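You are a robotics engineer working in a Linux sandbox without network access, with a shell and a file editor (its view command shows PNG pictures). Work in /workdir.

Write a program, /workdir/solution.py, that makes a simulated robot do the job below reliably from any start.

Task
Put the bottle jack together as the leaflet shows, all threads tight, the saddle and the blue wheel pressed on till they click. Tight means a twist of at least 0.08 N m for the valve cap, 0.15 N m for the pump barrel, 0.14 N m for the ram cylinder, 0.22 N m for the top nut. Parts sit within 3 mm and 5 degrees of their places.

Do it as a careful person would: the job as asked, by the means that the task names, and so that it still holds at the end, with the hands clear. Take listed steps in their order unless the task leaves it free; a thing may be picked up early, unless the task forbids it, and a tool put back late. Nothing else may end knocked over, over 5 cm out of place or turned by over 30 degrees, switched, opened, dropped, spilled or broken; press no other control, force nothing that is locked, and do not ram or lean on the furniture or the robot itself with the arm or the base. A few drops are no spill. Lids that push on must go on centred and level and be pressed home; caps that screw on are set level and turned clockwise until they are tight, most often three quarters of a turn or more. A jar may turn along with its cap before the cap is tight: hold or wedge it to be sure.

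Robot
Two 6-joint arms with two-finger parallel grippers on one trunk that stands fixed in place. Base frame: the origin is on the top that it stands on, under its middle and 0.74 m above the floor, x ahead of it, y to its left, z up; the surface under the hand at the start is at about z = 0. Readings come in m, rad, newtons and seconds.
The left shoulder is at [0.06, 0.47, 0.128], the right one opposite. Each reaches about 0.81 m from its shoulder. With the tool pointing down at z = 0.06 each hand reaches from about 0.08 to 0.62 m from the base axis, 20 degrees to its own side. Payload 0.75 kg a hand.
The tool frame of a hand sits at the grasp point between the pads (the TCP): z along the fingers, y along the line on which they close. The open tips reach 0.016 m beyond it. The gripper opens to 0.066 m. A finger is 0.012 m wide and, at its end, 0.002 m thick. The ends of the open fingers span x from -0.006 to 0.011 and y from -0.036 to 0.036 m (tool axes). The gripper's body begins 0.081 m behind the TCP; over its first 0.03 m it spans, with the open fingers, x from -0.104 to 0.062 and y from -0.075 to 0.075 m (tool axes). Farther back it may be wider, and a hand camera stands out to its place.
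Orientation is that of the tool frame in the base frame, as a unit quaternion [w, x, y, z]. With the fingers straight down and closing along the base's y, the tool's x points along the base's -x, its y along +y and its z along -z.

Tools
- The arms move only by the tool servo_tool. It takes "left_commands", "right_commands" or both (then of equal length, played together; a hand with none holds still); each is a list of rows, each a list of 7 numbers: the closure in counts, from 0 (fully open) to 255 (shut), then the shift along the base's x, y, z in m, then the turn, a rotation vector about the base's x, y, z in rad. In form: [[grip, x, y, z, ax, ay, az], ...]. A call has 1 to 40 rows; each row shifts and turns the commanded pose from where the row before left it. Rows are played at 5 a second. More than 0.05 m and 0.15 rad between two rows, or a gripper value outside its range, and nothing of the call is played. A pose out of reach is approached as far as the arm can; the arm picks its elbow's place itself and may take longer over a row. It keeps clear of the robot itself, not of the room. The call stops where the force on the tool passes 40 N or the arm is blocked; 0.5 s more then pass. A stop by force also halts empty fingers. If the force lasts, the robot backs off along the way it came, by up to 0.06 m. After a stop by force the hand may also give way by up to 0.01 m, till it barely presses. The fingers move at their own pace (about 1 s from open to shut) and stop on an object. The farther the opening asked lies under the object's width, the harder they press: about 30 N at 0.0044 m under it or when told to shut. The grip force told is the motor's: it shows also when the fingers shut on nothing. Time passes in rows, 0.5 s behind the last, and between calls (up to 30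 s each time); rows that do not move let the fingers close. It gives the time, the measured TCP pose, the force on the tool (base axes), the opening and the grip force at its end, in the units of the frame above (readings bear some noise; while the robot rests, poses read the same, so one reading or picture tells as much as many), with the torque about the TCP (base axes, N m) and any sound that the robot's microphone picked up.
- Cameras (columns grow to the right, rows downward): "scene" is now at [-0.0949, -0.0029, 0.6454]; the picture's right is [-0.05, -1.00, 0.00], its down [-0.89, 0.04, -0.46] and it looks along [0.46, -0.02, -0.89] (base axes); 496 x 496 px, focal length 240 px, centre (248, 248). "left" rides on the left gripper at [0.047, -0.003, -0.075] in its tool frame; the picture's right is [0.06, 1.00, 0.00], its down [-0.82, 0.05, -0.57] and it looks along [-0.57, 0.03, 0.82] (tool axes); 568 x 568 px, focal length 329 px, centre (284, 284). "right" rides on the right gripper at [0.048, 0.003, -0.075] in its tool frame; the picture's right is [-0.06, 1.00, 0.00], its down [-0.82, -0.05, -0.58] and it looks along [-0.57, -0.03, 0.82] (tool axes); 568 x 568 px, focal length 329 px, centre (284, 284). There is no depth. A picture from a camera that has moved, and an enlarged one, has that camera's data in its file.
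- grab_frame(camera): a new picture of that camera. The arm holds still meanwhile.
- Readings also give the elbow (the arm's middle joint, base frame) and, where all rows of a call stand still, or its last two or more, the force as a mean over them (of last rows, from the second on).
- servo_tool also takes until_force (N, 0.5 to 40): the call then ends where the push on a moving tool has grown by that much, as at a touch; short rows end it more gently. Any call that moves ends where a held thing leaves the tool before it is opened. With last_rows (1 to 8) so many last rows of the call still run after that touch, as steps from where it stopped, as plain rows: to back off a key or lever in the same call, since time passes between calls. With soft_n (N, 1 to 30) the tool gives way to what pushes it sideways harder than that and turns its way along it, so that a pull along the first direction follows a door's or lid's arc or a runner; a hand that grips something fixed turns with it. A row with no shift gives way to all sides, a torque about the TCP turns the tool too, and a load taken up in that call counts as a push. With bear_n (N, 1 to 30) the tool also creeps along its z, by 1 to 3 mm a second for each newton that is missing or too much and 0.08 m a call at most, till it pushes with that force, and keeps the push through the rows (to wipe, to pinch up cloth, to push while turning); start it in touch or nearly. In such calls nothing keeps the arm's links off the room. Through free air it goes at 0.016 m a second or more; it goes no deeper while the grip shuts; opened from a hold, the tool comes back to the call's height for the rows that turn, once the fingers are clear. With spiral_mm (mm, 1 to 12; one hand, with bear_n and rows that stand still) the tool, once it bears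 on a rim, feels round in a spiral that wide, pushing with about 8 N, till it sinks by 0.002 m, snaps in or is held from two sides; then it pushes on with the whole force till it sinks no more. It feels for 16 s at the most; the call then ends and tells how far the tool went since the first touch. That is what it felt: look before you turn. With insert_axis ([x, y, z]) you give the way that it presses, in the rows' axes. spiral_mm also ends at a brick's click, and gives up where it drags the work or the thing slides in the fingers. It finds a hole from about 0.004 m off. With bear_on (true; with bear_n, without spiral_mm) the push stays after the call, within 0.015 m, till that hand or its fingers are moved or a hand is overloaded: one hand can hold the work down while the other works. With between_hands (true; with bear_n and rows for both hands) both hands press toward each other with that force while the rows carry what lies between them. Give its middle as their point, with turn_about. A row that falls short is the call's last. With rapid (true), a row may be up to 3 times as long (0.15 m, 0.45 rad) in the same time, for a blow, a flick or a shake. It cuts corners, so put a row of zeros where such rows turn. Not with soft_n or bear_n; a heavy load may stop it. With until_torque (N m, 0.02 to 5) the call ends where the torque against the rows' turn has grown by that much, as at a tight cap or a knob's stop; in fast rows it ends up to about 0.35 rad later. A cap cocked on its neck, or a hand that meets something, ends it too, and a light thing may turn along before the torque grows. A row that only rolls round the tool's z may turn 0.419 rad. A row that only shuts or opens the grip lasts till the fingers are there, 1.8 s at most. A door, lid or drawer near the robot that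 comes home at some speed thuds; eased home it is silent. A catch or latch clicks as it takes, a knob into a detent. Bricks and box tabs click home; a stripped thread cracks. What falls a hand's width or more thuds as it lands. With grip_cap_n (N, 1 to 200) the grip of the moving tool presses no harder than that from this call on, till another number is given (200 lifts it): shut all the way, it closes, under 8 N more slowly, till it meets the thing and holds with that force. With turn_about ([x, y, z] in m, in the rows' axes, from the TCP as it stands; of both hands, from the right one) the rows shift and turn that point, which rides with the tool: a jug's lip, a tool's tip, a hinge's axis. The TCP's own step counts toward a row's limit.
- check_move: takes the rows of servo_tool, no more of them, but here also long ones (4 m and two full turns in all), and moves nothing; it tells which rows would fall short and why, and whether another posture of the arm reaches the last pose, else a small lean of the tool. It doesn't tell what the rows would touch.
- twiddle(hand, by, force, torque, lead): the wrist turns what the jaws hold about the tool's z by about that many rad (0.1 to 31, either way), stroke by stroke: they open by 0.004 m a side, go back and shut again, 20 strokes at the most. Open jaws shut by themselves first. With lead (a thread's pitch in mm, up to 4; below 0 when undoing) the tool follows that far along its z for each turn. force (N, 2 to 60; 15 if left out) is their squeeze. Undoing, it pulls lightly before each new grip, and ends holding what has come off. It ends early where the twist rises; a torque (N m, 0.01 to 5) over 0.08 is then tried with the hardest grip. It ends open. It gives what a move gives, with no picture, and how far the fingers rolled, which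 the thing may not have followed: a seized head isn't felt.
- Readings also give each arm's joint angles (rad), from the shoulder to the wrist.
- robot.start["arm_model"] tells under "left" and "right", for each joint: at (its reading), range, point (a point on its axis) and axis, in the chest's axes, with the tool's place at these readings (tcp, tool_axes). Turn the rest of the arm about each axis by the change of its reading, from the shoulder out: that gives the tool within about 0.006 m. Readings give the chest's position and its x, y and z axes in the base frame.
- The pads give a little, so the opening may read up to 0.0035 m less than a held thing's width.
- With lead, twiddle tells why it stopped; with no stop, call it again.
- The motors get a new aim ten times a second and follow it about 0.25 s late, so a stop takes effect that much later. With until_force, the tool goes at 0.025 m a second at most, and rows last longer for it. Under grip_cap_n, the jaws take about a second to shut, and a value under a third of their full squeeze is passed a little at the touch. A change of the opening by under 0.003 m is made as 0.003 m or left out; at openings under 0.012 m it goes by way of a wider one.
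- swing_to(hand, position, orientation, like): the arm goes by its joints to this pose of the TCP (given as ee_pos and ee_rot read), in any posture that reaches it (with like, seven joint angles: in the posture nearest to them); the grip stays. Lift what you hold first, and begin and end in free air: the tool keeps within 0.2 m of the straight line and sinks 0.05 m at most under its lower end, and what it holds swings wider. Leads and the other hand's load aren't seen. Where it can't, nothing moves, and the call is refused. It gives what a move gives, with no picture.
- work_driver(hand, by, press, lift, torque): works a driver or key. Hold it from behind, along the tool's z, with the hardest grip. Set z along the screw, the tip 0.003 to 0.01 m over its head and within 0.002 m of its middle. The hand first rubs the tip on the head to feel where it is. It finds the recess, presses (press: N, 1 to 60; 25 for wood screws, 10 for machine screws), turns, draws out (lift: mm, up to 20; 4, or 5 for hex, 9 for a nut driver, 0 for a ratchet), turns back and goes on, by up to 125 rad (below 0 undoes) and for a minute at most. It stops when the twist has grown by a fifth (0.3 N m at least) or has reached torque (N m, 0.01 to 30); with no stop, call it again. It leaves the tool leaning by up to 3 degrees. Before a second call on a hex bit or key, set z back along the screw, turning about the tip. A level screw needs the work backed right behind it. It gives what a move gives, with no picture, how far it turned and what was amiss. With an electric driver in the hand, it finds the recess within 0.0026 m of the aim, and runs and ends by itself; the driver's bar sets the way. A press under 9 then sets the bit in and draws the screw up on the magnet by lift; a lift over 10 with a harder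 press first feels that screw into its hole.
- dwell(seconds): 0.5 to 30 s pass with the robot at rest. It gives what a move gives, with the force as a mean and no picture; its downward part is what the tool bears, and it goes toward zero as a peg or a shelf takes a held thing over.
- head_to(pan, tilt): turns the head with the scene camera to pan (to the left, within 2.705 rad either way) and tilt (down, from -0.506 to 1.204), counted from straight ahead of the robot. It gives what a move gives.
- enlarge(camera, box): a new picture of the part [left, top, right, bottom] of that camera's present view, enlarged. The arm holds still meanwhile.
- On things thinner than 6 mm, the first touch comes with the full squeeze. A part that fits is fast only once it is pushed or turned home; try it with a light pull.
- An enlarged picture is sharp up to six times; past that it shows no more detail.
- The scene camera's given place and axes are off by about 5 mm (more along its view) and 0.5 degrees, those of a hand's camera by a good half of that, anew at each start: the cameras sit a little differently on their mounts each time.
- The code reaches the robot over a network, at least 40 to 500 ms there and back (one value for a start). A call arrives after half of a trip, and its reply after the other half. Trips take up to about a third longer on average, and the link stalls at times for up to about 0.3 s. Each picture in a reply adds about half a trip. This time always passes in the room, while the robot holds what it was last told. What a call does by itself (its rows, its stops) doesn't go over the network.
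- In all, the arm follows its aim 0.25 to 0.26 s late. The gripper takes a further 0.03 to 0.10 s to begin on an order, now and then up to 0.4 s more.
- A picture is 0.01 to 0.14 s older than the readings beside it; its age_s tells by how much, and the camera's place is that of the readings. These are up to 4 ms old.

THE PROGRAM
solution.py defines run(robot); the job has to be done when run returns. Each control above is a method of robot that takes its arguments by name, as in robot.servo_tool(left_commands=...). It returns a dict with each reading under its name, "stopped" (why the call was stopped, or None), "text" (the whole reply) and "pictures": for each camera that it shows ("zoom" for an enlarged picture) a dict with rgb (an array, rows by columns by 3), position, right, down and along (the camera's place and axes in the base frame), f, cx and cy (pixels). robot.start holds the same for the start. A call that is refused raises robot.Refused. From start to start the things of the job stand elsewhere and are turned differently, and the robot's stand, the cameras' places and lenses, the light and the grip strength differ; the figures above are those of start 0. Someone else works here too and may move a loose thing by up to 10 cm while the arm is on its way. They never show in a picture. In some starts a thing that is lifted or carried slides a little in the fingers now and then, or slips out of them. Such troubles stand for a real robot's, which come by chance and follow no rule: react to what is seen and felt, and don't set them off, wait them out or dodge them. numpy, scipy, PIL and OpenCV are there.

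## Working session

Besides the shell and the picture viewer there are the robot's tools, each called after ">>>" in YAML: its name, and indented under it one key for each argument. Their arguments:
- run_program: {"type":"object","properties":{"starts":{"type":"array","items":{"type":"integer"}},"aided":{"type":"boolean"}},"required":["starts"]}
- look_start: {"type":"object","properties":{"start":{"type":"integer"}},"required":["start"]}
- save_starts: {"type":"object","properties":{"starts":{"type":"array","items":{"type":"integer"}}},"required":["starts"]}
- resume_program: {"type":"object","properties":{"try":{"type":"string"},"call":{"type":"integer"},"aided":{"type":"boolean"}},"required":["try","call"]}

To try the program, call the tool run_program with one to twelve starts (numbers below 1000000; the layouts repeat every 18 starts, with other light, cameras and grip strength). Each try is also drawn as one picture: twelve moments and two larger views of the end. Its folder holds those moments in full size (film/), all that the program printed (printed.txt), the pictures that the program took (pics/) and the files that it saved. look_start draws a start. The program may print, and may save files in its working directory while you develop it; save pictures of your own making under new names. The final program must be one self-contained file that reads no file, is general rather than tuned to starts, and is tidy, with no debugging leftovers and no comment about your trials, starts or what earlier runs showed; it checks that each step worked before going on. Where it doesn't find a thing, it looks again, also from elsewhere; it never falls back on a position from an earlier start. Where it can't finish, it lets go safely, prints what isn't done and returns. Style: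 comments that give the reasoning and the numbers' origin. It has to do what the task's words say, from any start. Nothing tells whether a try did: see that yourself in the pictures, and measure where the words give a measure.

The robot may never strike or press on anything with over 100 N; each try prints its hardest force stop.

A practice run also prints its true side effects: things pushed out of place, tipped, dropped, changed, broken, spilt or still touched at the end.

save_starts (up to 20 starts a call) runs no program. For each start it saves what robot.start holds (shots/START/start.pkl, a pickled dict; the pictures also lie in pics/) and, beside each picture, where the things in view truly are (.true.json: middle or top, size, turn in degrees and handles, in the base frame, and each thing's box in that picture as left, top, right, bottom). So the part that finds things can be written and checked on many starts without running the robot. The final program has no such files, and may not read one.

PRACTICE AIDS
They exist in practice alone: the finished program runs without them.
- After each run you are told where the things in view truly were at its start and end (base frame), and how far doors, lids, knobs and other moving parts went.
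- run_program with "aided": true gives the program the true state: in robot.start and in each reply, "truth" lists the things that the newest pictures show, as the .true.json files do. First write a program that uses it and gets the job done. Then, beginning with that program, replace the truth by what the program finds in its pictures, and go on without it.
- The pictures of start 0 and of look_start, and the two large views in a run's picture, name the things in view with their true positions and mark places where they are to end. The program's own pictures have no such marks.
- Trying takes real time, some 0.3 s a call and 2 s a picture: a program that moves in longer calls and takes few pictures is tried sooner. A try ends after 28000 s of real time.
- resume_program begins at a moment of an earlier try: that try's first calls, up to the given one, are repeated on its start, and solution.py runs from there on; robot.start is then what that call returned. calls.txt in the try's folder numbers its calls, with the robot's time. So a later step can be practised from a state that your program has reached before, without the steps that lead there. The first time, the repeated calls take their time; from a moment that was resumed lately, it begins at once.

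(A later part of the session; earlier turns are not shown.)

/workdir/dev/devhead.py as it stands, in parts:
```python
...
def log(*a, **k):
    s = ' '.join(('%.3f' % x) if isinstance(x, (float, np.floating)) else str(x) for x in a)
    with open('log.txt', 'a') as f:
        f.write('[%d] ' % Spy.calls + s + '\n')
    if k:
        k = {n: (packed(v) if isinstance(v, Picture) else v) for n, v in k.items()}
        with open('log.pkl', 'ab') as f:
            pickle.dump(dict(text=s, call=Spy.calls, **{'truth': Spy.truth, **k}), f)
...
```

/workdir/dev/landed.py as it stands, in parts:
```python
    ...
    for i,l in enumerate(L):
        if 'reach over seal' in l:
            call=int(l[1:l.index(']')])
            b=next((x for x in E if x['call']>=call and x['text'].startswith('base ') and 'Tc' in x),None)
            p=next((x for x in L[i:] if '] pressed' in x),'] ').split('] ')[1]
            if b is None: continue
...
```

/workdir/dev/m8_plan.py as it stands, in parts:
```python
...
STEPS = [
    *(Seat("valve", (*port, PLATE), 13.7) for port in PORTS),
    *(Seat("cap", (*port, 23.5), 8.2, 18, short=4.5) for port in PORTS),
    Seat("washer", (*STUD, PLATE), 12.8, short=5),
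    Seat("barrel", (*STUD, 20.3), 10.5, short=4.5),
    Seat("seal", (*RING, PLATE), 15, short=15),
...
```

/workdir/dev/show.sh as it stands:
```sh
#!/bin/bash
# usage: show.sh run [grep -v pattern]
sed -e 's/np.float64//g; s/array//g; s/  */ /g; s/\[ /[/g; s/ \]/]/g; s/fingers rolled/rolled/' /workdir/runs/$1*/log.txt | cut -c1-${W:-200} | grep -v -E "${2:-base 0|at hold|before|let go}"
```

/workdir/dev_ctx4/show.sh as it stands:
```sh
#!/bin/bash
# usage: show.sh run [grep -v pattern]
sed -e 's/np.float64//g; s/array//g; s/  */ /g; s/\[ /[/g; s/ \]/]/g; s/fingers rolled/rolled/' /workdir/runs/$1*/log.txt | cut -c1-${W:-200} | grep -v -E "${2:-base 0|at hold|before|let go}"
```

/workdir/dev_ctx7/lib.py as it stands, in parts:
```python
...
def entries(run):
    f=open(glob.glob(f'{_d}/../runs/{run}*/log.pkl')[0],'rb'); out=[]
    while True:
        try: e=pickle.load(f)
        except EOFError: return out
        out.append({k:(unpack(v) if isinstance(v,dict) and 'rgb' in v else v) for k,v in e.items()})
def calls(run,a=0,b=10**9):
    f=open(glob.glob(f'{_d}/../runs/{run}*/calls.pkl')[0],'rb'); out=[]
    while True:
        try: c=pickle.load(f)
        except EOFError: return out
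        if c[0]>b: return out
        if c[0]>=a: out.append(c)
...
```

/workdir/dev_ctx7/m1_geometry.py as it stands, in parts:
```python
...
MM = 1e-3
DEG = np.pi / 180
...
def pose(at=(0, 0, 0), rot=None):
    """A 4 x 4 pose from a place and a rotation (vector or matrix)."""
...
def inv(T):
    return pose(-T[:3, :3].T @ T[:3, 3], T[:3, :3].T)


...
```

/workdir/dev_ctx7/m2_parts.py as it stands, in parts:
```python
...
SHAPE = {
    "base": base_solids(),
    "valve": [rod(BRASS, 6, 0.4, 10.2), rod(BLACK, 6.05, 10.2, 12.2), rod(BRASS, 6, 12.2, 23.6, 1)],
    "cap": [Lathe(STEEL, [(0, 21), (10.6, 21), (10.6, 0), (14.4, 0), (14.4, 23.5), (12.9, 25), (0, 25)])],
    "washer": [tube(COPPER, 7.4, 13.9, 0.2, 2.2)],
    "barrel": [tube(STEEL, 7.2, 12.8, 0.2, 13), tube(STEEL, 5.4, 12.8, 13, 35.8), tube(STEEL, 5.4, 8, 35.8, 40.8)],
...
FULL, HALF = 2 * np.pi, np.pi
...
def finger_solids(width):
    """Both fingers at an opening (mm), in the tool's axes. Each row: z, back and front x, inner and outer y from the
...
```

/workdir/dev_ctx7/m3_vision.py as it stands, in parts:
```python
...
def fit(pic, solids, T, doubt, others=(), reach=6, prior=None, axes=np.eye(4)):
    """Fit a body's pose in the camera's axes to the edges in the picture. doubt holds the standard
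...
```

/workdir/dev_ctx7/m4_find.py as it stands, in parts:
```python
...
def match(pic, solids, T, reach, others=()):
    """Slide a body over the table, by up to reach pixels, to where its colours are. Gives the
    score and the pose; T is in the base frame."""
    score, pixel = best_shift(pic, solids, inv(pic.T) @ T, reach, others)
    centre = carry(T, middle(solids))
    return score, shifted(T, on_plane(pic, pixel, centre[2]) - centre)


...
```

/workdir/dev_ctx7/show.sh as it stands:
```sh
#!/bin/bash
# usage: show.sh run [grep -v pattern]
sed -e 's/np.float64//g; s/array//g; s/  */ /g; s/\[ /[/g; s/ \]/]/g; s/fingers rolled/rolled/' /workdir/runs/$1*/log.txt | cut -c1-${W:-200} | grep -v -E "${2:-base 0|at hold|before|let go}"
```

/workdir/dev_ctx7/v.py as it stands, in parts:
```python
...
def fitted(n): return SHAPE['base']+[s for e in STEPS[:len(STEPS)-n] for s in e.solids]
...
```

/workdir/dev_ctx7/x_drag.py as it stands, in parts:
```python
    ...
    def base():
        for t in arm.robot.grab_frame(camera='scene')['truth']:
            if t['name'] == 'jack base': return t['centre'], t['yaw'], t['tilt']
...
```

View /tmp/a.png

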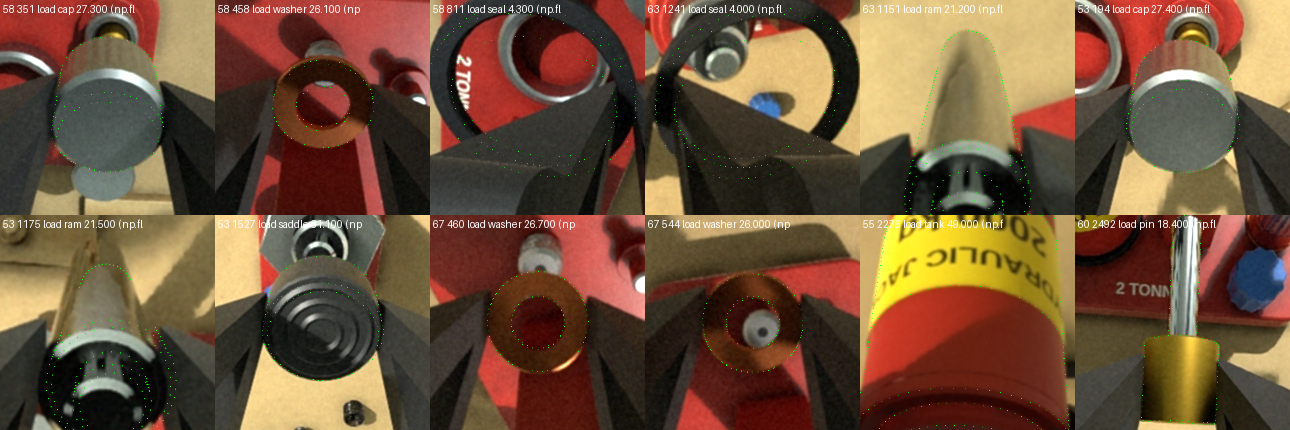

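```bash
cd /workdir/dev; cat > strokes.py <<'E'
import re,sys,glob
for f in sorted(glob.glob('/workdir/runs/%s*/log.txt'%sys.argv[1])):
    kind=None; out=[]; last=0
    for l in open(f):
        m=re.match(r'\[(\d+)\] (\w+) (.*)',l)
        if not m: continue
        if m[2]=='plan' or m[2]=='reach': kind=m[3].split()[m[2]=='reach']
        if m[2]=='strokes': out.append('\n  %s@%s:'%(kind,m[1])); last=0; n=0
        if m[2]=='stroke':
            t=float(m[3].split()[0]); n+=1
            if 'stop' in l[l.rindex(']'):] or 'torque' in l[l.rindex(']'):]: out.append(' %.1f(%.2f)'%(t,t-last))
            last=t
        if m[2]=='TROUBLE' and out: out.append(' T')
    print(f.split('/')[-2],''.join(o for o in out)[:int(sys.argv[2]) if len(sys.argv)>2 else 900])
E
python3 strokes.py 043
```

```text
043_start54 
  cap@200: T
  cap@243: T
  cap@307: 9.8(0.46) 9.9(0.03) 9.9(0.01) 9.9(0.02)
  cap@392: T
  cap@436: 13.8(1.26) 13.8(0.03) 13.8(0.01) 13.8(0.02)
  barrel@604: 19.2(0.18) 19.5(0.25) 19.7(0.23) 19.9(0.21) 20.2(0.24) 20.4(0.23) 20.6(0.24) 20.9(0.29) 21.3(0.32) 21.6(0.34) 22.0(0.38) 22.3(0.36) 22.7(0.37) 22.7(0.04)
  cylinder@1144: 19.4(2.43) 19.4(0.03)
  nut@1417: 25.4(2.75) 25.4(0.03) T T
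043_start55 
  cap@182: 19.2(2.27) 19.4(0.13) 19.5(0.12) 19.6(0.11)
  cap@317: 21.6(1.48) 21.7(0.12)
  barrel@519: 19.2(0.17) 19.4(0.15) 19.5(0.16) 19.7(0.17) 19.8(0.16) 20.0(0.17) 20.2(0.16) 20.4(0.17) 20.5(0.17) 20.7(0.17) 20.9(0.18) 21.0(0.17) 21.2(0.18) 21.4(0.17) 21.5(0.17) 21.7(0.18) 21.9(0.18) 22.1(0.17) 22.3(0.19) 22.5(0.19) 22.6(0.18) 22.8(0.18) 23.0(0.18) 23.2(0.18) 23.3(0.17) 23.5(0.19) 23.7(0.20) 23.9(0.19) 24.1(0.18) 24.3(0.20) 24.5(0.20) 24.7(0.18) 24.9(0.19) 25.1(0.19) 25.3(0.20) 25.5(0.19) 25.7(0.20) 25.9(0.20) 26.1(0.20) 26.3(0.20) 26.5(0.20) 26.7(0.20) 26.9(0.19) 27.1(0.21) 27.3(0.20) 27.5(0.20) 27.7(0.20) 27.8(0.20) 28.0(0.19) 28.3(0.21) 28.5(0.20) 28.7(0.21) 28.9(0.20) 29.1(0.20) 29.3(0.21) 29.5(0.20) 29.7(0.21) T
  barrel@1065: 0.2(0.22) 0.4(0.21) 0.6(0.21) 0.9(0.22) 1.1(0.21) 1.3(0.21) 1.5(0.22) 1.7(0.22) 1.9(0.22) 2.1(0.21) 2.4(0.23) 2.6(0.23) 2.8(0.22) 3.0(0.22) 3.2(0.22) 3.5
043_start58 
  cap@256: 20.9(0.81) 20.9(0.02)
  cap@370: 18.9(1.98) 19.0(0.04)
  barrel@536: 18.9(0.35) 19.0(0.03)
  cylinder@1025: 22.1(1.99) 22.1(0.02)
  nut@1361: 25.1(2.51) 25.1(0.01) T T T T T T T T
043_start60 
  cap@229: 30.5(1.04) 30.6(0.12)
  cap@359: T
  cap@450: 6.7(0.47) 6.7(0.02) 6.8(0.03) 6.8(0.02)
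  barrel@606: 19.3(0.19) 19.5(0.20) 19.7(0.21) 19.9(0.19) 20.2(0.22) 20.3(0.18) 20.5(0.19) 20.7(0.19) 20.9(0.17) 21.1(0.20) 21.3(0.20) 21.5(0.18) 21.7(0.19) 21.9(0.19) 22.1(0.21) 22.3(0.22) 22.5(0.21) 22.7(0.19) 22.9(0.19) 23.1(0.21) 23.3(0.21) 23.5(0.20) 23.7(0.20) 23.9(0.21) 24.1(0.21) 24.3(0.22) 24.5(0.20) 24.8(0.21) 25.0(0.22) 25.2(0.22) 25.4(0.20) 25.6(0.22) 25.8(0.22) 26.1(0.24) 26.3(0.23) 26.5(0.21) 26.8(0.23) 27.0(0.23) 27.2(0.22) 27.4(0.24) 27.7(0.24) 28.0(0.30) 28.2(0.23) 28.5(0.26) 28.7(0.24) 29.0(0.25) 29.2(0.25) 29.5(0.24) 29.7(0.25) 29.9(0.24) 30.2(0.23) 30.4(0.24) 30.7(0.27) 30.9(0.24) 31.2(0.24) 31.4(0.24) 31.7(0.25) T
  barrel@1113: 0.3(0.29) 0.6(0.27) 0.8(0.28) 1.1(0.27) 1.4(0.27) 1.7(0.27) 1.9(0.28) 2.2(0.28) 2.5(0.29) 2.8(0.28) 3.1(0.29) 3.4(0.29) 3.7(0.32) 4.0(0.29) 4.3(
043_start62 
  cap@160: 19.6(2.67) 19.6(0.02)
  cap@283: 19.1(2.14) 19.1(0.02)
  barrel@447: 19.3(0.13) 19.4(0.13) 19.5(0.14) 19.7(0.15) 19.8(0.15) 20.0(0.13) 20.1(0.15) 20.3(0.15) 20.4(0.15) 20.6(0.16) 20.7(0.17) 20.9(0.18) 21.1(0.17) 21.3(0.17) 21.4(0.17) 21.6(0.15) 21.8(0.18) 21.9(0.18) 22.1(0.15) 22.2(0.16) 22.4(0.17) 22.6(0.17) 22.8(0.19) 23.0(0.18) 23.1(0.19) 23.4(0.20) 23.5(0.18) 23.7(0.20) 23.9(0.19) 24.1(0.20) 24.3(0.20) 24.5(0.20) 24.7(0.18) 24.9(0.19) 25.1(0.21) 25.3(0.19) 25.5(0.19) 25.7(0.20) 25.9(0.20) 26.1(0.19) 26.3(0.19) 26.5(0.20) 26.7(0.20) 26.9(0.21) 27.1(0.21) 27.3(0.21) 27.5(0.18) 27.7(0.20) 27.9(0.21) 28.1(0.21) 28.3(0.21) 28.5(0.21) 28.7(0.22) 29.0(0.22) 29.2(0.23) 29.4(0.21) 29.6(0.21) T
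  barrel@943: 0.2(0.25) 0.5(0.22) 0.7(0.22) 0.9(0.23) 1.2(0.24) 1.4(0.24) 1.6(0.23) 1.9(0.23) 2.1(0.22) 2.3(0.23) 2.5(0.23) 2.8(0.25) 3.0(0.25) 3.3(0.25) 3.5(0.24) 3.8(0.24) 4.0(0.23) 4.2(0.
043_start63 
  cap@294: 19.0(2.09) 19.1(0.02)
  cap@393: 18.9(1.96) 19.0(0.07)
  barrel@573: 19.5(0.37) 19.5(0.04)
  cylinder@1066: 18.9(1.93) 18.9(0.02)
  nut@1344: 28.5(2.75) 28.5(0.03) T
043_start67 
  cap@233: 19.2(2.25) 19.2(0.01)
  cap@329: 18.9(1.92) 19.0(0.08) T T T T T T
043_start70 
  cap@246: 22.3(2.20) 22.4(0.12)
  cap@360: T
  cap@482: 3.7(0.54) 3.7(0.03) 3.7(0.04) 3.8(0.02)
  barrel@639: 19.8(0.11) 19.9(0.11)
  cylinder@1126: 19.1(2.12) 19.1(0.01) T
  cylinder@1218: 0.0(0.02) 0.0(0.01) 0.0(0.01) T T T T T T
```

```bash
cd /workdir/dev; for r in 55 60 62 54 63; do echo == $r; W=175 ./show.sh 043_start$r "xxx" | grep -E "stroke " | grep -E "stop" | awk 'NR<=9' ; done | cut -c1-175 | head -48; grep -m2 -A3 "until_torque" /workdir/runs/043_start55/replies.txt | cut -c1-400; grep -m3 -E "stopped.*torque" /workdir/runs/043_start55/replies.txt | cut -c1-600
```

```text
== 55
[235] stroke 19.245 twist -0.010 0.198 off [0. 0.12 0.94] [0.05 -0.02 -0.65] sq [0.67 0.06] [0.5 2.1 0.9] 27.300 stopped in row 20 (r 0
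[243] stroke 19.374 twist 0.039 0.070 off [-0.17 -0.15 1.58] [-0.04 0.01 0.01] sq [0.67 0.06] [-0.5 0.6 1.1] 27.300 stopped in row 6 (ri 0
[248] stroke 19.495 twist 0.001 0.100 off [0.15 -0.03 0.62] [-0. 0.01 0.02] sq [0.67 0.06] [0.1 0.9 0.9] 27.300 stopped in row 6 (ri 0
[252] stroke 19.608 twist 0.000 0.029 off [0.55 -0.1 0.61] [-0.12 -0.11 0.01] sq [0.67 0.06] [0. 0.9 1.5] 27.300 stopped in row 5 (ri 0
[377] stroke 21.576 twist 0.029 0.177 off [0.84 2.12 1.04] [-5. -2.07 -0.12] sq [-6.09 -2.29] [1.2 1.9 0.3] 27.300 stopped in row 40 (r 0
[385] stroke 21.695 twist -0.040 0.080 off [0.21 0.28 0.89] [-0.29 -0.1 0.01] sq [-6.09 -2.29] [0.6 1.5 0.2] 27.600 stopped in row 6 (ri 0
[743] stroke 19.208 twist 0.010 0.050 off [0.55 -0.13 0.8] [-0.26 0.88 0.02] sq [-0.54 -0.17] [1.2 4.5 2.7] 24.100 stopped in row 7 (ri 0
[747] stroke 19.355 twist 0.020 0.110 off [-0.87 -0.05 0.98] [0.21 -0.49 0.01] sq [-0.54 -0.17] [1.3 2.5 2.1] 24.100 stopped in row 7 (ri 0
[751] stroke 19.510 twist 0.010 0.090 off [-0.86 -0.06 1.08] [0.3 -0.6 0.01] sq [-0.54 -0.17] [1.4 3.8 1.7] 24.100 stopped in row 7 (ri 0
== 60
[318] stroke 30.483 twist -0.000 0.042 off [0.05 1.12 -0.17] [-3.11 -0.2 -0.3] sq [-3.78 3.89] [-1.1 2.6 -0.1] 27.200 stopped in row 28 (l 0
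[325] stroke 30.601 twist -0.030 -0.040 off [-1.19 -0.65 -0.38] [-0.13 -0.23 -0.12] sq [-3.78 3.89] [-1.3 1.2 0.1] 27.200 stopped in row 6 (le 0
[473] stroke 6.711 twist -0.040 0.171 off [0.19 0.38 0.76] [-1.15 0.14 0.16] sq [-1. 1.76] [0.2 -0.3 1.4] 28.000 stopped in row 5 (le 0
[481] stroke 6.733 twist -0.040 0.140 off [-0.12 -0.35 2.26] [0.03 -0.05 -0.09] sq [-1. 1.76] [0.1 -1.9 1.1] 27.800 stopped in row 4 (le 0
[489] stroke 6.763 twist -0.040 0.150 off [-0.37 -0.37 1.63] [-0.01 -0.07 -0.31] sq [-1. 1.76] [0.8 -0.6 0.2] 27.800 stopped in row 4 (le 0
[497] stroke 6.784 twist -0.010 0.140 off [-0. -0.39 1.45] [0.07 0.14 -0.1] sq [-1. 1.76] [1.4 -0.6 0.6] 28.000 stopped in row 4 (le 0
[785] stroke 19.334 twist -0.010 0.030 off [-0.34 0.03 -0.35] [-0.11 -0.49 -0.02] sq [-2.37 0.56] [-0.1 -0.4 -0.5] 24.200 stopped in row 7 (le 0
[789] stroke 19.531 twist -0.009 0.062 off [-0.26 0.09 -0.33] [-0.07 -0.71 -0.12] sq [-2.37 0.56] [-0.1 0.9 -0.4] 24.200 stopped in row 8 (le 0
[793] stroke 19.744 twist -0.060 0.032 off [0.23 0.19 -0.23] [-0.09 -0.33 -0.03] sq [-2.37 0.56] [-0.4 0.3 -0.3] 24.200 stopped in row 8 (le 0
== 62
[212] stroke 19.615 twist -0.009 0.110 off [-0.85 0. 0.2] [-0.92 -0.2 -0.69] sq [-0.36 -0.76] [0.3 1.4 1.] 28.100 stopped in row 31 (l 0
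[219] stroke 19.637 twist -0.010 0.050 off [-0.62 0.11 0.34] [-0.07 -0.03 0.] sq [-0.36 -0.76] [0. 1.4 0.3] 28.100 stopped in row 4 (le 0
[339] stroke 19.066 twist -0.040 0.081 off [-0.45 0.07 -1.03] [0. 0.39 -0.21] sq [0.24 -0.69] [0.2 -0.1 2.2] 28.100 stopped in row 17 (l 0
[344] stroke 19.082 twist 0.020 0.080 off [-1.35 1.11 -0.8] [0.08 0.05 -0.1] sq [0.24 -0.69] [1. -1.3 3.2] 28.100 stopped in row 4 (le 0
[654] stroke 19.267 twist 0.030 0.140 off [-0.18 0.24 -0.21] [0.38 0.04 0.09] sq [0.26 1.42] [-0.2 0.4 -0.5] 24.200 stopped in row 6 (le 0
[658] stroke 19.400 twist 0.060 0.160 off [-0.6 0.2 -0.31] [0.26 0.02 -0.] sq [0.26 1.42] [-0.7 0.1 0.2] 24.200 stopped in row 6 (le 0
[662] stroke 19.535 twist -0.009 0.130 off [-0.58 0.27 -0.21] [0.31 -0.04 -0.02] sq [0.26 1.42] [-1.2 1. 1.2] 24.200 stopped in row 6 (le 0
[666] stroke 19.683 twist 0.010 0.070 off [-0.91 0.15 -0.21] [0.14 -0.06 -0.09] sq [0.26 1.42] [-1.3 0.7 0.6] 24.200 stopped in row 6 (le 0
[670] stroke 19.835 twist 0.050 0.090 off [-1.2 0.19 -0.11] [0.09 -0.01 -0.01] sq [0.26 1.42] [-0.5 0.1 1.] 24.200 stopped in row 7 (le 0
== 54
[339] stroke 9.850 twist 0.040 0.152 off [-0.19 1.93 0.98] [-0.5 -0.15 0.07] sq [-1.78 -2.28] [-0.6 -1. -0.3] 27.900 stopped in row 5 (ri 0
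[344] stroke 9.879 twist 0.021 0.130 off [-0.9 0.39 0.77] [-0.01 -0.04 0.01] sq [-1.78 -2.28] [-0.5 -1. 0.1] 28.100 stopped in row 4 (ri 0
[348] stroke 9.893 twist -0.020 0.090 off [-0.61 0.44 0.65] [-0.11 0.1 -0.01] sq [-1.78 -2.28] [-0.5 0.6 -0.5] 28.100 stopped in row 4 (ri 0
[352] stroke 9.918 twist 0.010 0.190 off [-0.62 0.42 0.65] [0.07 -0.04 0.] sq [-1.78 -2.28] [-0.3 -0.1 0.6] 28.100 stopped in row 4 (ri 0
[475] stroke 13.787 twist 0.031 0.131 off [-0.08 1.68 0.29] [1.07 1.89 0.12] sq [0.16 0.24] [1. -2.2 -0.4] 28.100 stopped in row 11 (l 0
[483] stroke 13.814 twist 0.010 0.110 off [-0.96 0.14 -0.9] [0.07 0.03 -0.11] sq [0.16 0.24] [-0.4 1.6 0.1] 27.700 stopped in row 4 (le 0
[491] stroke 13.826 twist 0.030 0.070 off [-1.19 -0.07 -1.3] [-0.11 0.02 0.] sq [0.16 0.24] [-1.3 3.3 0.8] 27.700 stopped in row 4 (le 0
[499] stroke 13.848 twist -0.020 0.100 off [-0.98 -0.52 -1.38] [0. -0.08 -0.] sq [0.16 0.24] [-1.2 3.1 0.3] 27.700 stopped in row 4 (le 0
[821] stroke 19.237 twist 0.020 0.090 off [0.38 0.3 -0.93] [0.23 -0.22 0.09] sq [-1.06 -2.82] [-0.1 0.8 -0.1] 24.100 stopped in row 7 (le 0
== 63
[346] stroke 19.041 twist -0.000 0.150 off [-0.32 0.12 -0.72] [1.99 -0.37 -0.72] sq [1.1 0.25] [1.1 -0.7 0.7] 27.200 stopped in row 16 (l 0
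[354] stroke 19.059 twist -0.010 0.130 off [0. -0.06 -0.46] [-0.08 0.02 0.01] sq [1.1 0.25] [0.6 0.5 0.4] 27.200 stopped in row 4 (le 0
[447] stroke 18.925 twist -0.000 0.080 off [0.39 0.35 -0.22] [0.53 2.75 -0.16] sq [-0.41 0.9] [0.4 1.2 0.7] 27.800 stopped in row 11 (l 0
[455] stroke 19.000 twist 0.010 0.080 off [1.08 -0.15 -3.95] [-0.7 -0.32 -0.06] sq [-0.41 0.9] [-0.2 0.9 -0.1] 27.600 stopped in row 4 (le 0
[796] stroke 19.485 twist 0.051 0.051 off [-0.55 0.32 0.41] [0.05 0.05 0.01] sq [-0.41 -2.67] [-1.2 -2. -1.9] 24.200 stopped in row 12 (r 0
[804] stroke 19.525 twist 0.010 0.120 off [-0.96 0.17 -0.99] [0.24 -0.05 0.01] sq [-0.41 -2.67] [-1.3 -2.8 -0.9] 24.600 stopped in row 4 (ri 0
[1116] stroke 18.888 twist -0.060 0.052 off [-0.17 0.92 1.59] [0.58 0.64 -0.01] sq [-0.12 2.87] [0.1 0.9 0.1] 30.800 stopped in row 13 (l 0
[190] servo_tool {'right_commands': 25, 'until_torque': 0.12}
    clock: 312.5 | right_ee_pos: [0.1677, -0.096, 0.057] | right_force: [0.9, 3.7, 3.8] | right_moment: [-0.15, 0.23, -0.01] | right_width: 0.028 | right_grasp_force: 32.8
[191] servo_tool {'right_commands': 1}
    clock: 313.5 | right_ee_pos: [0.168, -0.096, 0.0569] | right_force: [1.0, 3.9, 1.2] | right_mean force: [1.27, 3.26, 1.22] | right_moment: [-0.11, 0.08, -0.04] | right_width: 0.0399 | right_grasp_force: 0.1
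--
[197] servo_tool {'right_commands': 25, 'until_torque': 0.12}
    clock: 325.7 | right_ee_pos: [0.1676, -0.0965, 0.0567] | right_force: [-1.1, -2.7, 8.6] | right_moment: [-0.22, 0.13, 0.05] | right_width: 0.028 | right_grasp_force: 32.6
[198] servo_tool {'right_commands': 1}
    clock: 326.6 | right_ee_pos: [0.1681, -0.0947, 0.0564] | right_force: [0.4, 0.8, 1.4] | right_mean force: [0.32, 0.18, 2.85] | right_moment: [-0.16, 0.08, 0.0] | right_width: 0.0399 | right_grasp_force: 0.1
    clock: 402.2 | right_ee_pos: [0.1688, -0.0945, 0.0521] | right_force: [0.5, 2.1, 0.9] | right_moment: [-0.13, 0.08, -0.2] | right_width: 0.0273 | right_grasp_force: 33.0 | stopped in row 20 (right hand): the torque grew by the amount asked; the commanded pose is now the measured one
    clock: 412.3 | right_ee_pos: [0.1674, -0.0912, 0.0517] | right_force: [-0.5, 0.6, 1.1] | right_moment: [-0.08, 0.14, -0.07] | right_width: 0.0273 | right_grasp_force: 33.1 | stopped in row 6 (right hand): the torque grew by the amount asked; the commanded pose is now the measured one
    clock: 418.4 | right_ee_pos: [0.1673, -0.0915, 0.0527] | right_force: [0.1, 0.9, 0.9] | right_moment: [-0.03, 0.08, -0.1] | right_width: 0.0273 | right_grasp_force: 32.7 | stopped in row 6 (right hand): the torque grew by the amount asked; the commanded pose is now the measured one
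```

```bash
cd /workdir/dev; export OMP_NUM_THREADS=1; cat > t_seal.py <<'E'
from lib import *
from v import fitted
import glob,time
def lies(pic,base,seat,others):
    home=base@seat.T; trials=[]
    starts=[(np.eye(4),[0.6*MM,0.6*MM,2*MM,DEG,DEG,20*DEG]),(pose(Z*0.01),[1.5*MM,1.5*MM,2.5*MM,3*DEG,3*DEG,20*DEG])]
    starts+=[(pose(rot=Z*side)@pose((off*MM,0,3.5*MM),Y*tilt*DEG),[1.5*MM,1.5*MM,2.5*MM,3*DEG,3*DEG,20*DEG]) for off,tilt in ((2,8),(5.5,14)) for side in np.arange(0,FULL,FULL/6)]
    for start,doubt in starts:
        T=prior=home@start
        for reach in (8,4):
            T,share,_=fit(pic,SHAPE['seal'],T,doubt,others,reach,prior)
        D=inv(home)@T
        trials.append((share,*(D[:3,3]*1e3),np.arccos(min(1,D[2,2]))/DEG))
    return np.array(trials[0]),np.array(max(trials))
for run in sys.argv[1:]:
    E=entries(run); L=open(glob.glob('/workdir/runs/'+run+'*/log.txt')[0]).read().split('\n')
    calls_=[(int(l[1:l.index(']')]),'before' if 'reach' in l else l.split('] ')[1][:13]) for l in L if 'reach over seal' in l or '] pressed' in l]
    for call,w in calls_:
        b=next((x for x in E if x['call']>=call and x['text'].startswith('base ') and 'Tc' in x),None)
        seat=STEPS[len(STEPS)-b['n']]
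        if seat.kind!='seal': continue
        t=time.time()
        a,c=lies(b['pic'],b['Tc'],seat,[(fitted(b['n']),b['Tc']),(finger_solids(round(b['width']/MM)),inv(b['mount']))])
        print(run[-2:],b['call'],'top' if seat.T[2,3]>.1 else 'low','%-14s'%w,a.round(2),c.round(2))
print(time.time()-t)
E
python3 t_seal.py 042_start53 043_start54 043_start55 043_start58 043_start60 043_start62 043_start63 043_start70
```

```text
53 896 low before         [ 0.17 -0.15 -0.01 -0.19  0.05] [ 0.62  0.94  1.09 11.07  2.07]
53 937 low pressed [ 0.9  [0.36 0.16 0.17 1.   0.09] [ 0.74  0.28  1.07  4.95 12.62]
53 937 low pressed [ 0.9  [0.36 0.16 0.17 1.   0.09] [ 0.74  0.28  1.07  4.95 12.62]
53 937 low before         [0.36 0.16 0.17 1.   0.09] [ 0.74  0.28  1.07  4.95 12.62]
53 975 low pressed [ 1.3  [0.42 0.44 0.28 1.56 0.09] [ 0.75  0.37  1.15  4.51 10.98]
53 975 low pressed [ 1.3  [0.42 0.44 0.28 1.56 0.09] [ 0.75  0.37  1.15  4.51 10.98]
53 978 low before         [ 0.34  0.19 -0.18  1.11  0.1 ] [ 0.67  0.42 -0.59  4.1  11.92]
53 1002 low pressed [ 2.1  [ 0.54  0.15 -0.45  0.32  0.29] [ 0.54  0.15 -0.45  0.32  0.29]
53 1291 top before         [0.79 0.4  0.76 2.75 0.49] [0.82 0.28 0.67 3.25 4.67]
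53 1318 top pressed [-0.7  [0.67 0.43 0.62 2.65 0.25] [0.78 0.49 0.79 2.12 3.2 ]
54 948 low before         [ 0.26  0.02 -0.36  0.2   0.08] [ 0.54  2.07  1.26  4.15 10.25]
54 986 low pressed 3.708  [0.64 0.05 1.14 0.55 0.16] [0.64 0.05 1.14 0.55 0.16]
54 1344 top before         [ 0.52  1.04  1.12 -0.01  0.27] [0.78 2.19 0.72 2.51 5.36]
54 1381 top pressed 4.194  [0.67 0.18 0.75 1.09 0.23] [0.68 0.14 0.84 2.07 5.48]
55 1725 low before         [ 0.18 -0.34 -0.05 -1.39  0.06] [ 0.72  0.92 -0.66 11.47  1.45]
55 1760 low pressed 9.292  [0.33 0.33 0.22 0.93 0.07] [ 0.57  1.21 -0.04  3.25 10.17]
55 1760 low before         [0.33 0.33 0.22 0.93 0.07] [ 0.57  1.21 -0.04  3.25 10.17]
55 1796 low pressed 9.613  [0.39 0.28 0.08 0.9  0.1 ] [ 0.61  0.94  0.16  3.13 10.74]
55 1796 low before         [0.39 0.28 0.08 0.9  0.1 ] [ 0.61  0.94  0.16  3.13 10.74]
55 1834 low pressed 8.894  [0.38 0.27 0.15 0.92 0.12] [ 0.6   0.55 -0.44  3.4   7.5 ]
55 2350 top before         [ 0.15 -0.23  0.03 -0.2   0.05] [ 0.56  4.54 -0.91  3.07  9.32]
55 2390 top pressed -1.20  [ 0.17  0.44 -0.29  1.47  0.12] [ 0.56  4.69 -1.07  4.02 13.81]
58 833 low before         [ 0.44 -0.07  0.01 -0.03  0.09] [ 0.6  -0.26  0.17  9.77  0.81]
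58 878 low pressed 3.684  [ 0.69 -0.27 -0.67 -0.32  0.24] [ 0.72 -0.59 -0.61  1.8   5.86]
58 1271 top before         [0.28 0.23 0.65 2.52 0.13] [ 0.68  2.03  3.89  2.03 14.68]
58 1314 top pressed 3.129  [ 0.25 -0.06 -0.35 -0.69  0.04] [ 0.65 -0.15  4.61  1.94 14.19]
60 1571 low before         [0.55 0.31 0.6  1.62 0.12] [ 0.66  1.1  -0.66  5.58  6.69]
60 1610 low pressed 3.833  [ 0.67 -0.33 -0.33 -0.55  0.28] [ 0.68 -0.95 -0.45  1.22  5.23]
60 2002 top before         [ 0.16 -0.31  0.22  0.18  0.01] [ 0.49  3.68 -2.96  1.62 13.34]
60 2046 top pressed -1.25  [ 0.21 -0.1   0.54 -1.08  0.12] [ 0.49  3.77 -3.11  1.69 14.31]
62 1419 low before         [0.2  0.4  0.09 1.29 0.02] [ 0.65  0.71 -0.02 10.38  3.14]
62 1450 low pressed 4.258  [ 0.71  0.59 -0.44  1.94  0.2 ] [ 0.71  0.59 -0.44  1.94  0.2 ]
62 1763 top before         [ 0.3  -0.49  0.62 -1.13  0.11] [ 0.75 -0.84  1.13  3.59  7.25]
62 1794 top pressed 4.056  [ 0.61 -0.24  0.24 -0.97  0.11] [ 0.71 -0.69  0.44  3.19  7.26]
63 849 low before         [ 0.39  0.45 -0.58  1.17  0.18] [ 0.81 -0.17 -1.11 10.32  2.5 ]
63 894 low pressed 4.380  [ 0.66 -0.07 -0.96  0.04  0.1 ] [ 0.66 -0.07 -0.96  0.04  0.1 ]
63 1266 top before         [ 0.59 -0.48 -0.39  0.28  0.1 ] [ 0.68 -0.88  0.26  3.45  6.69]
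63 1312 top pressed 4.485  [ 0.72 -1.08 -0.78  0.08  0.19] [ 0.72 -1.08 -0.78  0.08  0.19]
70 927 low before         [ 0.16 -0.09  0.07  0.02  0.02] [ 0.34 -2.31 -4.27  3.86 14.77]
70 968 low pressed -2.28  [ 0.18 -0.11  0.02 -0.21  0.04] [ 0.36  1.91 -4.06  2.22 13.51]
70 1382 top before         [0.21 0.24 0.09 0.   0.04] [ 0.58  3.    0.49  1.73 13.18]
70 1422 top pressed -7.15  [ 0.18  0.32 -0.01  0.09  0.04] [ 0.36  4.93  0.06  3.02 13.52]
0.5874323844909668
```

```bash
cd /workdir/dev; export OMP_NUM_THREADS=1; cat devhead.py lib.py build.sh; cat > /tmp/t.py <<'E'
from lib import *
for run in ['043_start58']:
    last=None
    for n,name,k,r in calls(run,0,9999):
        if 'truth' in r: last=(n,r['truth'])
    print(last)
E
python3 - < /tmp/t.py | cut -c1-1500
```

```text
# ---- dev only
import pickle, time, copy
LOG = []
np.set_printoptions(precision=2, suppress=True, linewidth=200)
def log(*a, **k):
    s = ' '.join(('%.3f' % x) if isinstance(x, (float, np.floating)) else str(x) for x in a)
    with open('log.txt', 'a') as f:
        f.write('[%d] ' % Spy.calls + s + '\n')
    if k:
        k = {n: (packed(v) if isinstance(v, Picture) else v) for n, v in k.items()}
        with open('log.pkl', 'ab') as f:
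            pickle.dump(dict(text=s, call=Spy.calls, **{'truth': Spy.truth, **k}), f)
def packed(p):
    return dict(rgb=p.raw, f=p.f, centre=p.centre, T=p.T, read=getattr(p, 'read', None))
class Spy:
    calls = 0
    t0 = time.time()
    truth = []
    def __init__(self, robot):
        self._r = robot; self.start = robot.start; self.Refused = robot.Refused
    def __getattr__(self, name):
        f = getattr(self._r, name)
        def g(**k):
            Spy.calls += 1
            if Spy.calls > 3600 or time.time() - Spy.t0 > 10000: raise SystemExit('dev guard')
            r = f(**k)
            if r.get('truth'): Spy.truth = r['truth']
            with open('calls.pkl', 'ab') as o: pickle.dump((Spy.calls, name, k, {n: v for n, v in r.items() if n not in ('pictures', 'truth', 'text')}), o)
            with open('replies.txt', 'a') as o:
                o.write('[%d] %s %s\n' % (Spy.calls, name, {n: (len(v) if 'commands' in n else v) for n, v in k.items()}))
                if name not in ('grab_frame', 'enlarge'):
                    side = k.get('hand') or ('left' if 'left_commands' in k else 'right')
                    o.write('    ' + ' | '.join(l for l in r['text'].split('\n') if not l.startswith(('chest', 'head', 'left_' if side == 'right' else 'right_', side + '_j', side + '_el', side + '_ee_rot', side + ' joints'))) + '\n')
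            return r
        return g
def save(job, name):
    st = dict(calls=Spy.calls, bench={k: v for k, v in job.__dict__.items() if k not in ('robot', 'arms')},
              arms={s: {k: v for k, v in a.__dict__.items() if k != 'robot'} for s, a in job.arms.items()})
    class P(pickle.Pickler):
        def persistent_id(self, o):
            if isinstance(o, type) and o.__name__ in ('Thing', 'Lathe', 'Block', 'Seat'): return ('cls', o.__name__)
            if isinstance(o, Arm): return ('arm', o.side)
    with open('state_%s.pkl' % name, 'wb') as f: P(f).dump(st)
    log('saved', name, 'wall %.0f cpu %.0f clock %.0f' % (time.time() - Spy.t0, time.process_time(), max(a.clock for a in job.arms.values())))
def restore(cls, robot, fn):
    job = cls.__new__(cls); job.robot = robot
    job.arms = {s: Arm.__new__(Arm) for s in SHOULDER}
    class U(pickle.Unpickler):
        def persistent_load(self, p): return globals()[p[1]] if p[0] == 'cls' else job.arms[p[1]]
    st = U(open(fn, 'rb')).load()
    job.__dict__.update(st['bench']); Spy.calls = st['calls']
    for s, a in job.arms.items(): a.__dict__.update(st['arms'][s]); a.robot = robot
    return job

def truth_of(job, name):
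    t = job.robot.grab_frame(camera='scene').get('truth', [])
    B = [x for x in t if x['name'] == 'jack base']
    if not B: return None
    B = pose([*B[0]['centre'][:2], 0], Z * B[0]['yaw'] * DEG)
    return [((carry(inv(B), x['centre']) * 1e3).round().tolist(), x['tilt'], x['yaw']) for x in t if name in x['name']]
def state(arm, tool, out, r=None):
    tip = arm.load[1][:3, 3]; d = carry(arm.T, tip) - carry(tool, tip)
    return 'left %.1f side %s tilt %s F %s w %.1f %s' % (d @ out * 1e3, (d - out * (d @ out)) * 1e3, turn_of(inv(tool) @ arm.T) / DEG, arm.force, arm.width * 1e3,
        '' if r is None else ' | '.join(l for l in r['text'].split('\n') if not l.startswith(('chest', 'head', 'left', 'right', 'clock'))))
def state2(arm, tool, out, r):
    d = arm.T[:3, 3] - tool[:3, 3]
    return 'left %.1f side %s rot %.0f F %s w %.1f %s' % (d @ out * 1e3, (d - out * (d @ out))[:2] * 1e3, turn_of(inv(tool) @ arm.T)[2] / DEG, arm.force, arm.width * 1e3,
        ' | '.join(l for l in r['text'].split('\n') if not l.startswith(('chest', 'head', 'left', 'right', 'clock'))))
import glob,os,pickle,sys,time
from PIL import Image, ImageDraw
_d=os.path.dirname(os.path.abspath(__file__))
def source(): return ''.join(open(f).read() for f in sorted(glob.glob(_d+'/m[0-9]*.py')))
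for _f in sorted(glob.glob(_d+'/m[0-9]*.py')): exec(compile(open(_f).read(),_f,'exec'))
np.set_printoptions(precision=2,suppress=True,linewidth=170)
def overlay(pic,bodies,scale=1,cols=((0,255,0),(0,255,255),(255,0,255),(255,255,0)),gain=1.4,others=()):
    im=np.clip(pic.rgb*gain,0,255).astype(np.uint8)
    im=cv2.resize(im,None,fx=scale,fy=scale,interpolation=cv2.INTER_CUBIC)
    for i,(s,T) in enumerate(bodies):
        o=Outline(pic,s,T,[b for j,b in enumerate(bodies) if j!=i]+list(others))
        for p in pic.pixels(carry(T,o.points)):
            q=np.rint((p+.5)*scale-.5).astype(int); im[max(q[1],0):q[1]+1+(scale>=2),max(q[0],0):q[0]+1+(scale>=2)]=cols[i%len(cols)]
    return im
def sheet(ims,n,fn='/tmp/a.png',labels=None):
    h=max(i.shape[0] for i in ims); w=max(i.shape[1] for i in ims)
    W=Image.new('RGB',(w*n,h*((len(ims)+n-1)//n)))
    for k,i in enumerate(ims):
        im=Image.fromarray(np.ascontiguousarray(i))
        if labels: ImageDraw.Draw(im).text((3,3),str(labels[k]),fill=(255,255,255))
        W.paste(im,(w*(k%n),h*(k//n)))
    W.save(fn)
exec(open(_d+'/devhead.py').read())
def log(*a,**k):
    if os.environ.get("V"): print(*a)
def unpack(d):
    T=d['T']; p=Picture(dict(rgb=d['rgb'],f=d['f'],cx=d['centre'][0]+.5,cy=d['centre'][1]+.5,right=T[:3,0],down=T[:3,1],along=T[:3,2],position=T[:3,3])); p.read=d['read']; return p
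def entries(run):
    f=open(glob.glob(f'{_d}/../runs/{run}*/log.pkl')[0],'rb'); out=[]
    while True:
        try: e=pickle.load(f)
        except EOFError: return out
        out.append({k:(unpack(v) if isinstance(v,dict) and 'rgb' in v else v) for k,v in e.items()})
def calls(run,a=0,b=10**9):
    f=open(glob.glob(f'{_d}/../runs/{run}*/calls.pkl')[0],'rb'); out=[]
    while True:
        try: c=pickle.load(f)
        except EOFError: return out
        if c[0]>b: return out
        if c[0]>=a: out.append(c)
def rot_of(r,side):
    w,*x=r[side+'_ee_rot']; return Rotation.from_quat([*x,w]).as_matrix()
#!/bin/bash
# usage: build.sh exp.py  -> dev solution with logging
cd /workdir/dev; cat m[0-9]*.py devhead.py x_common.py $1 > ../solution.py; python3 -m py_compile ../solution.py && rm -rf ../__pycache__ && echo built
None
```

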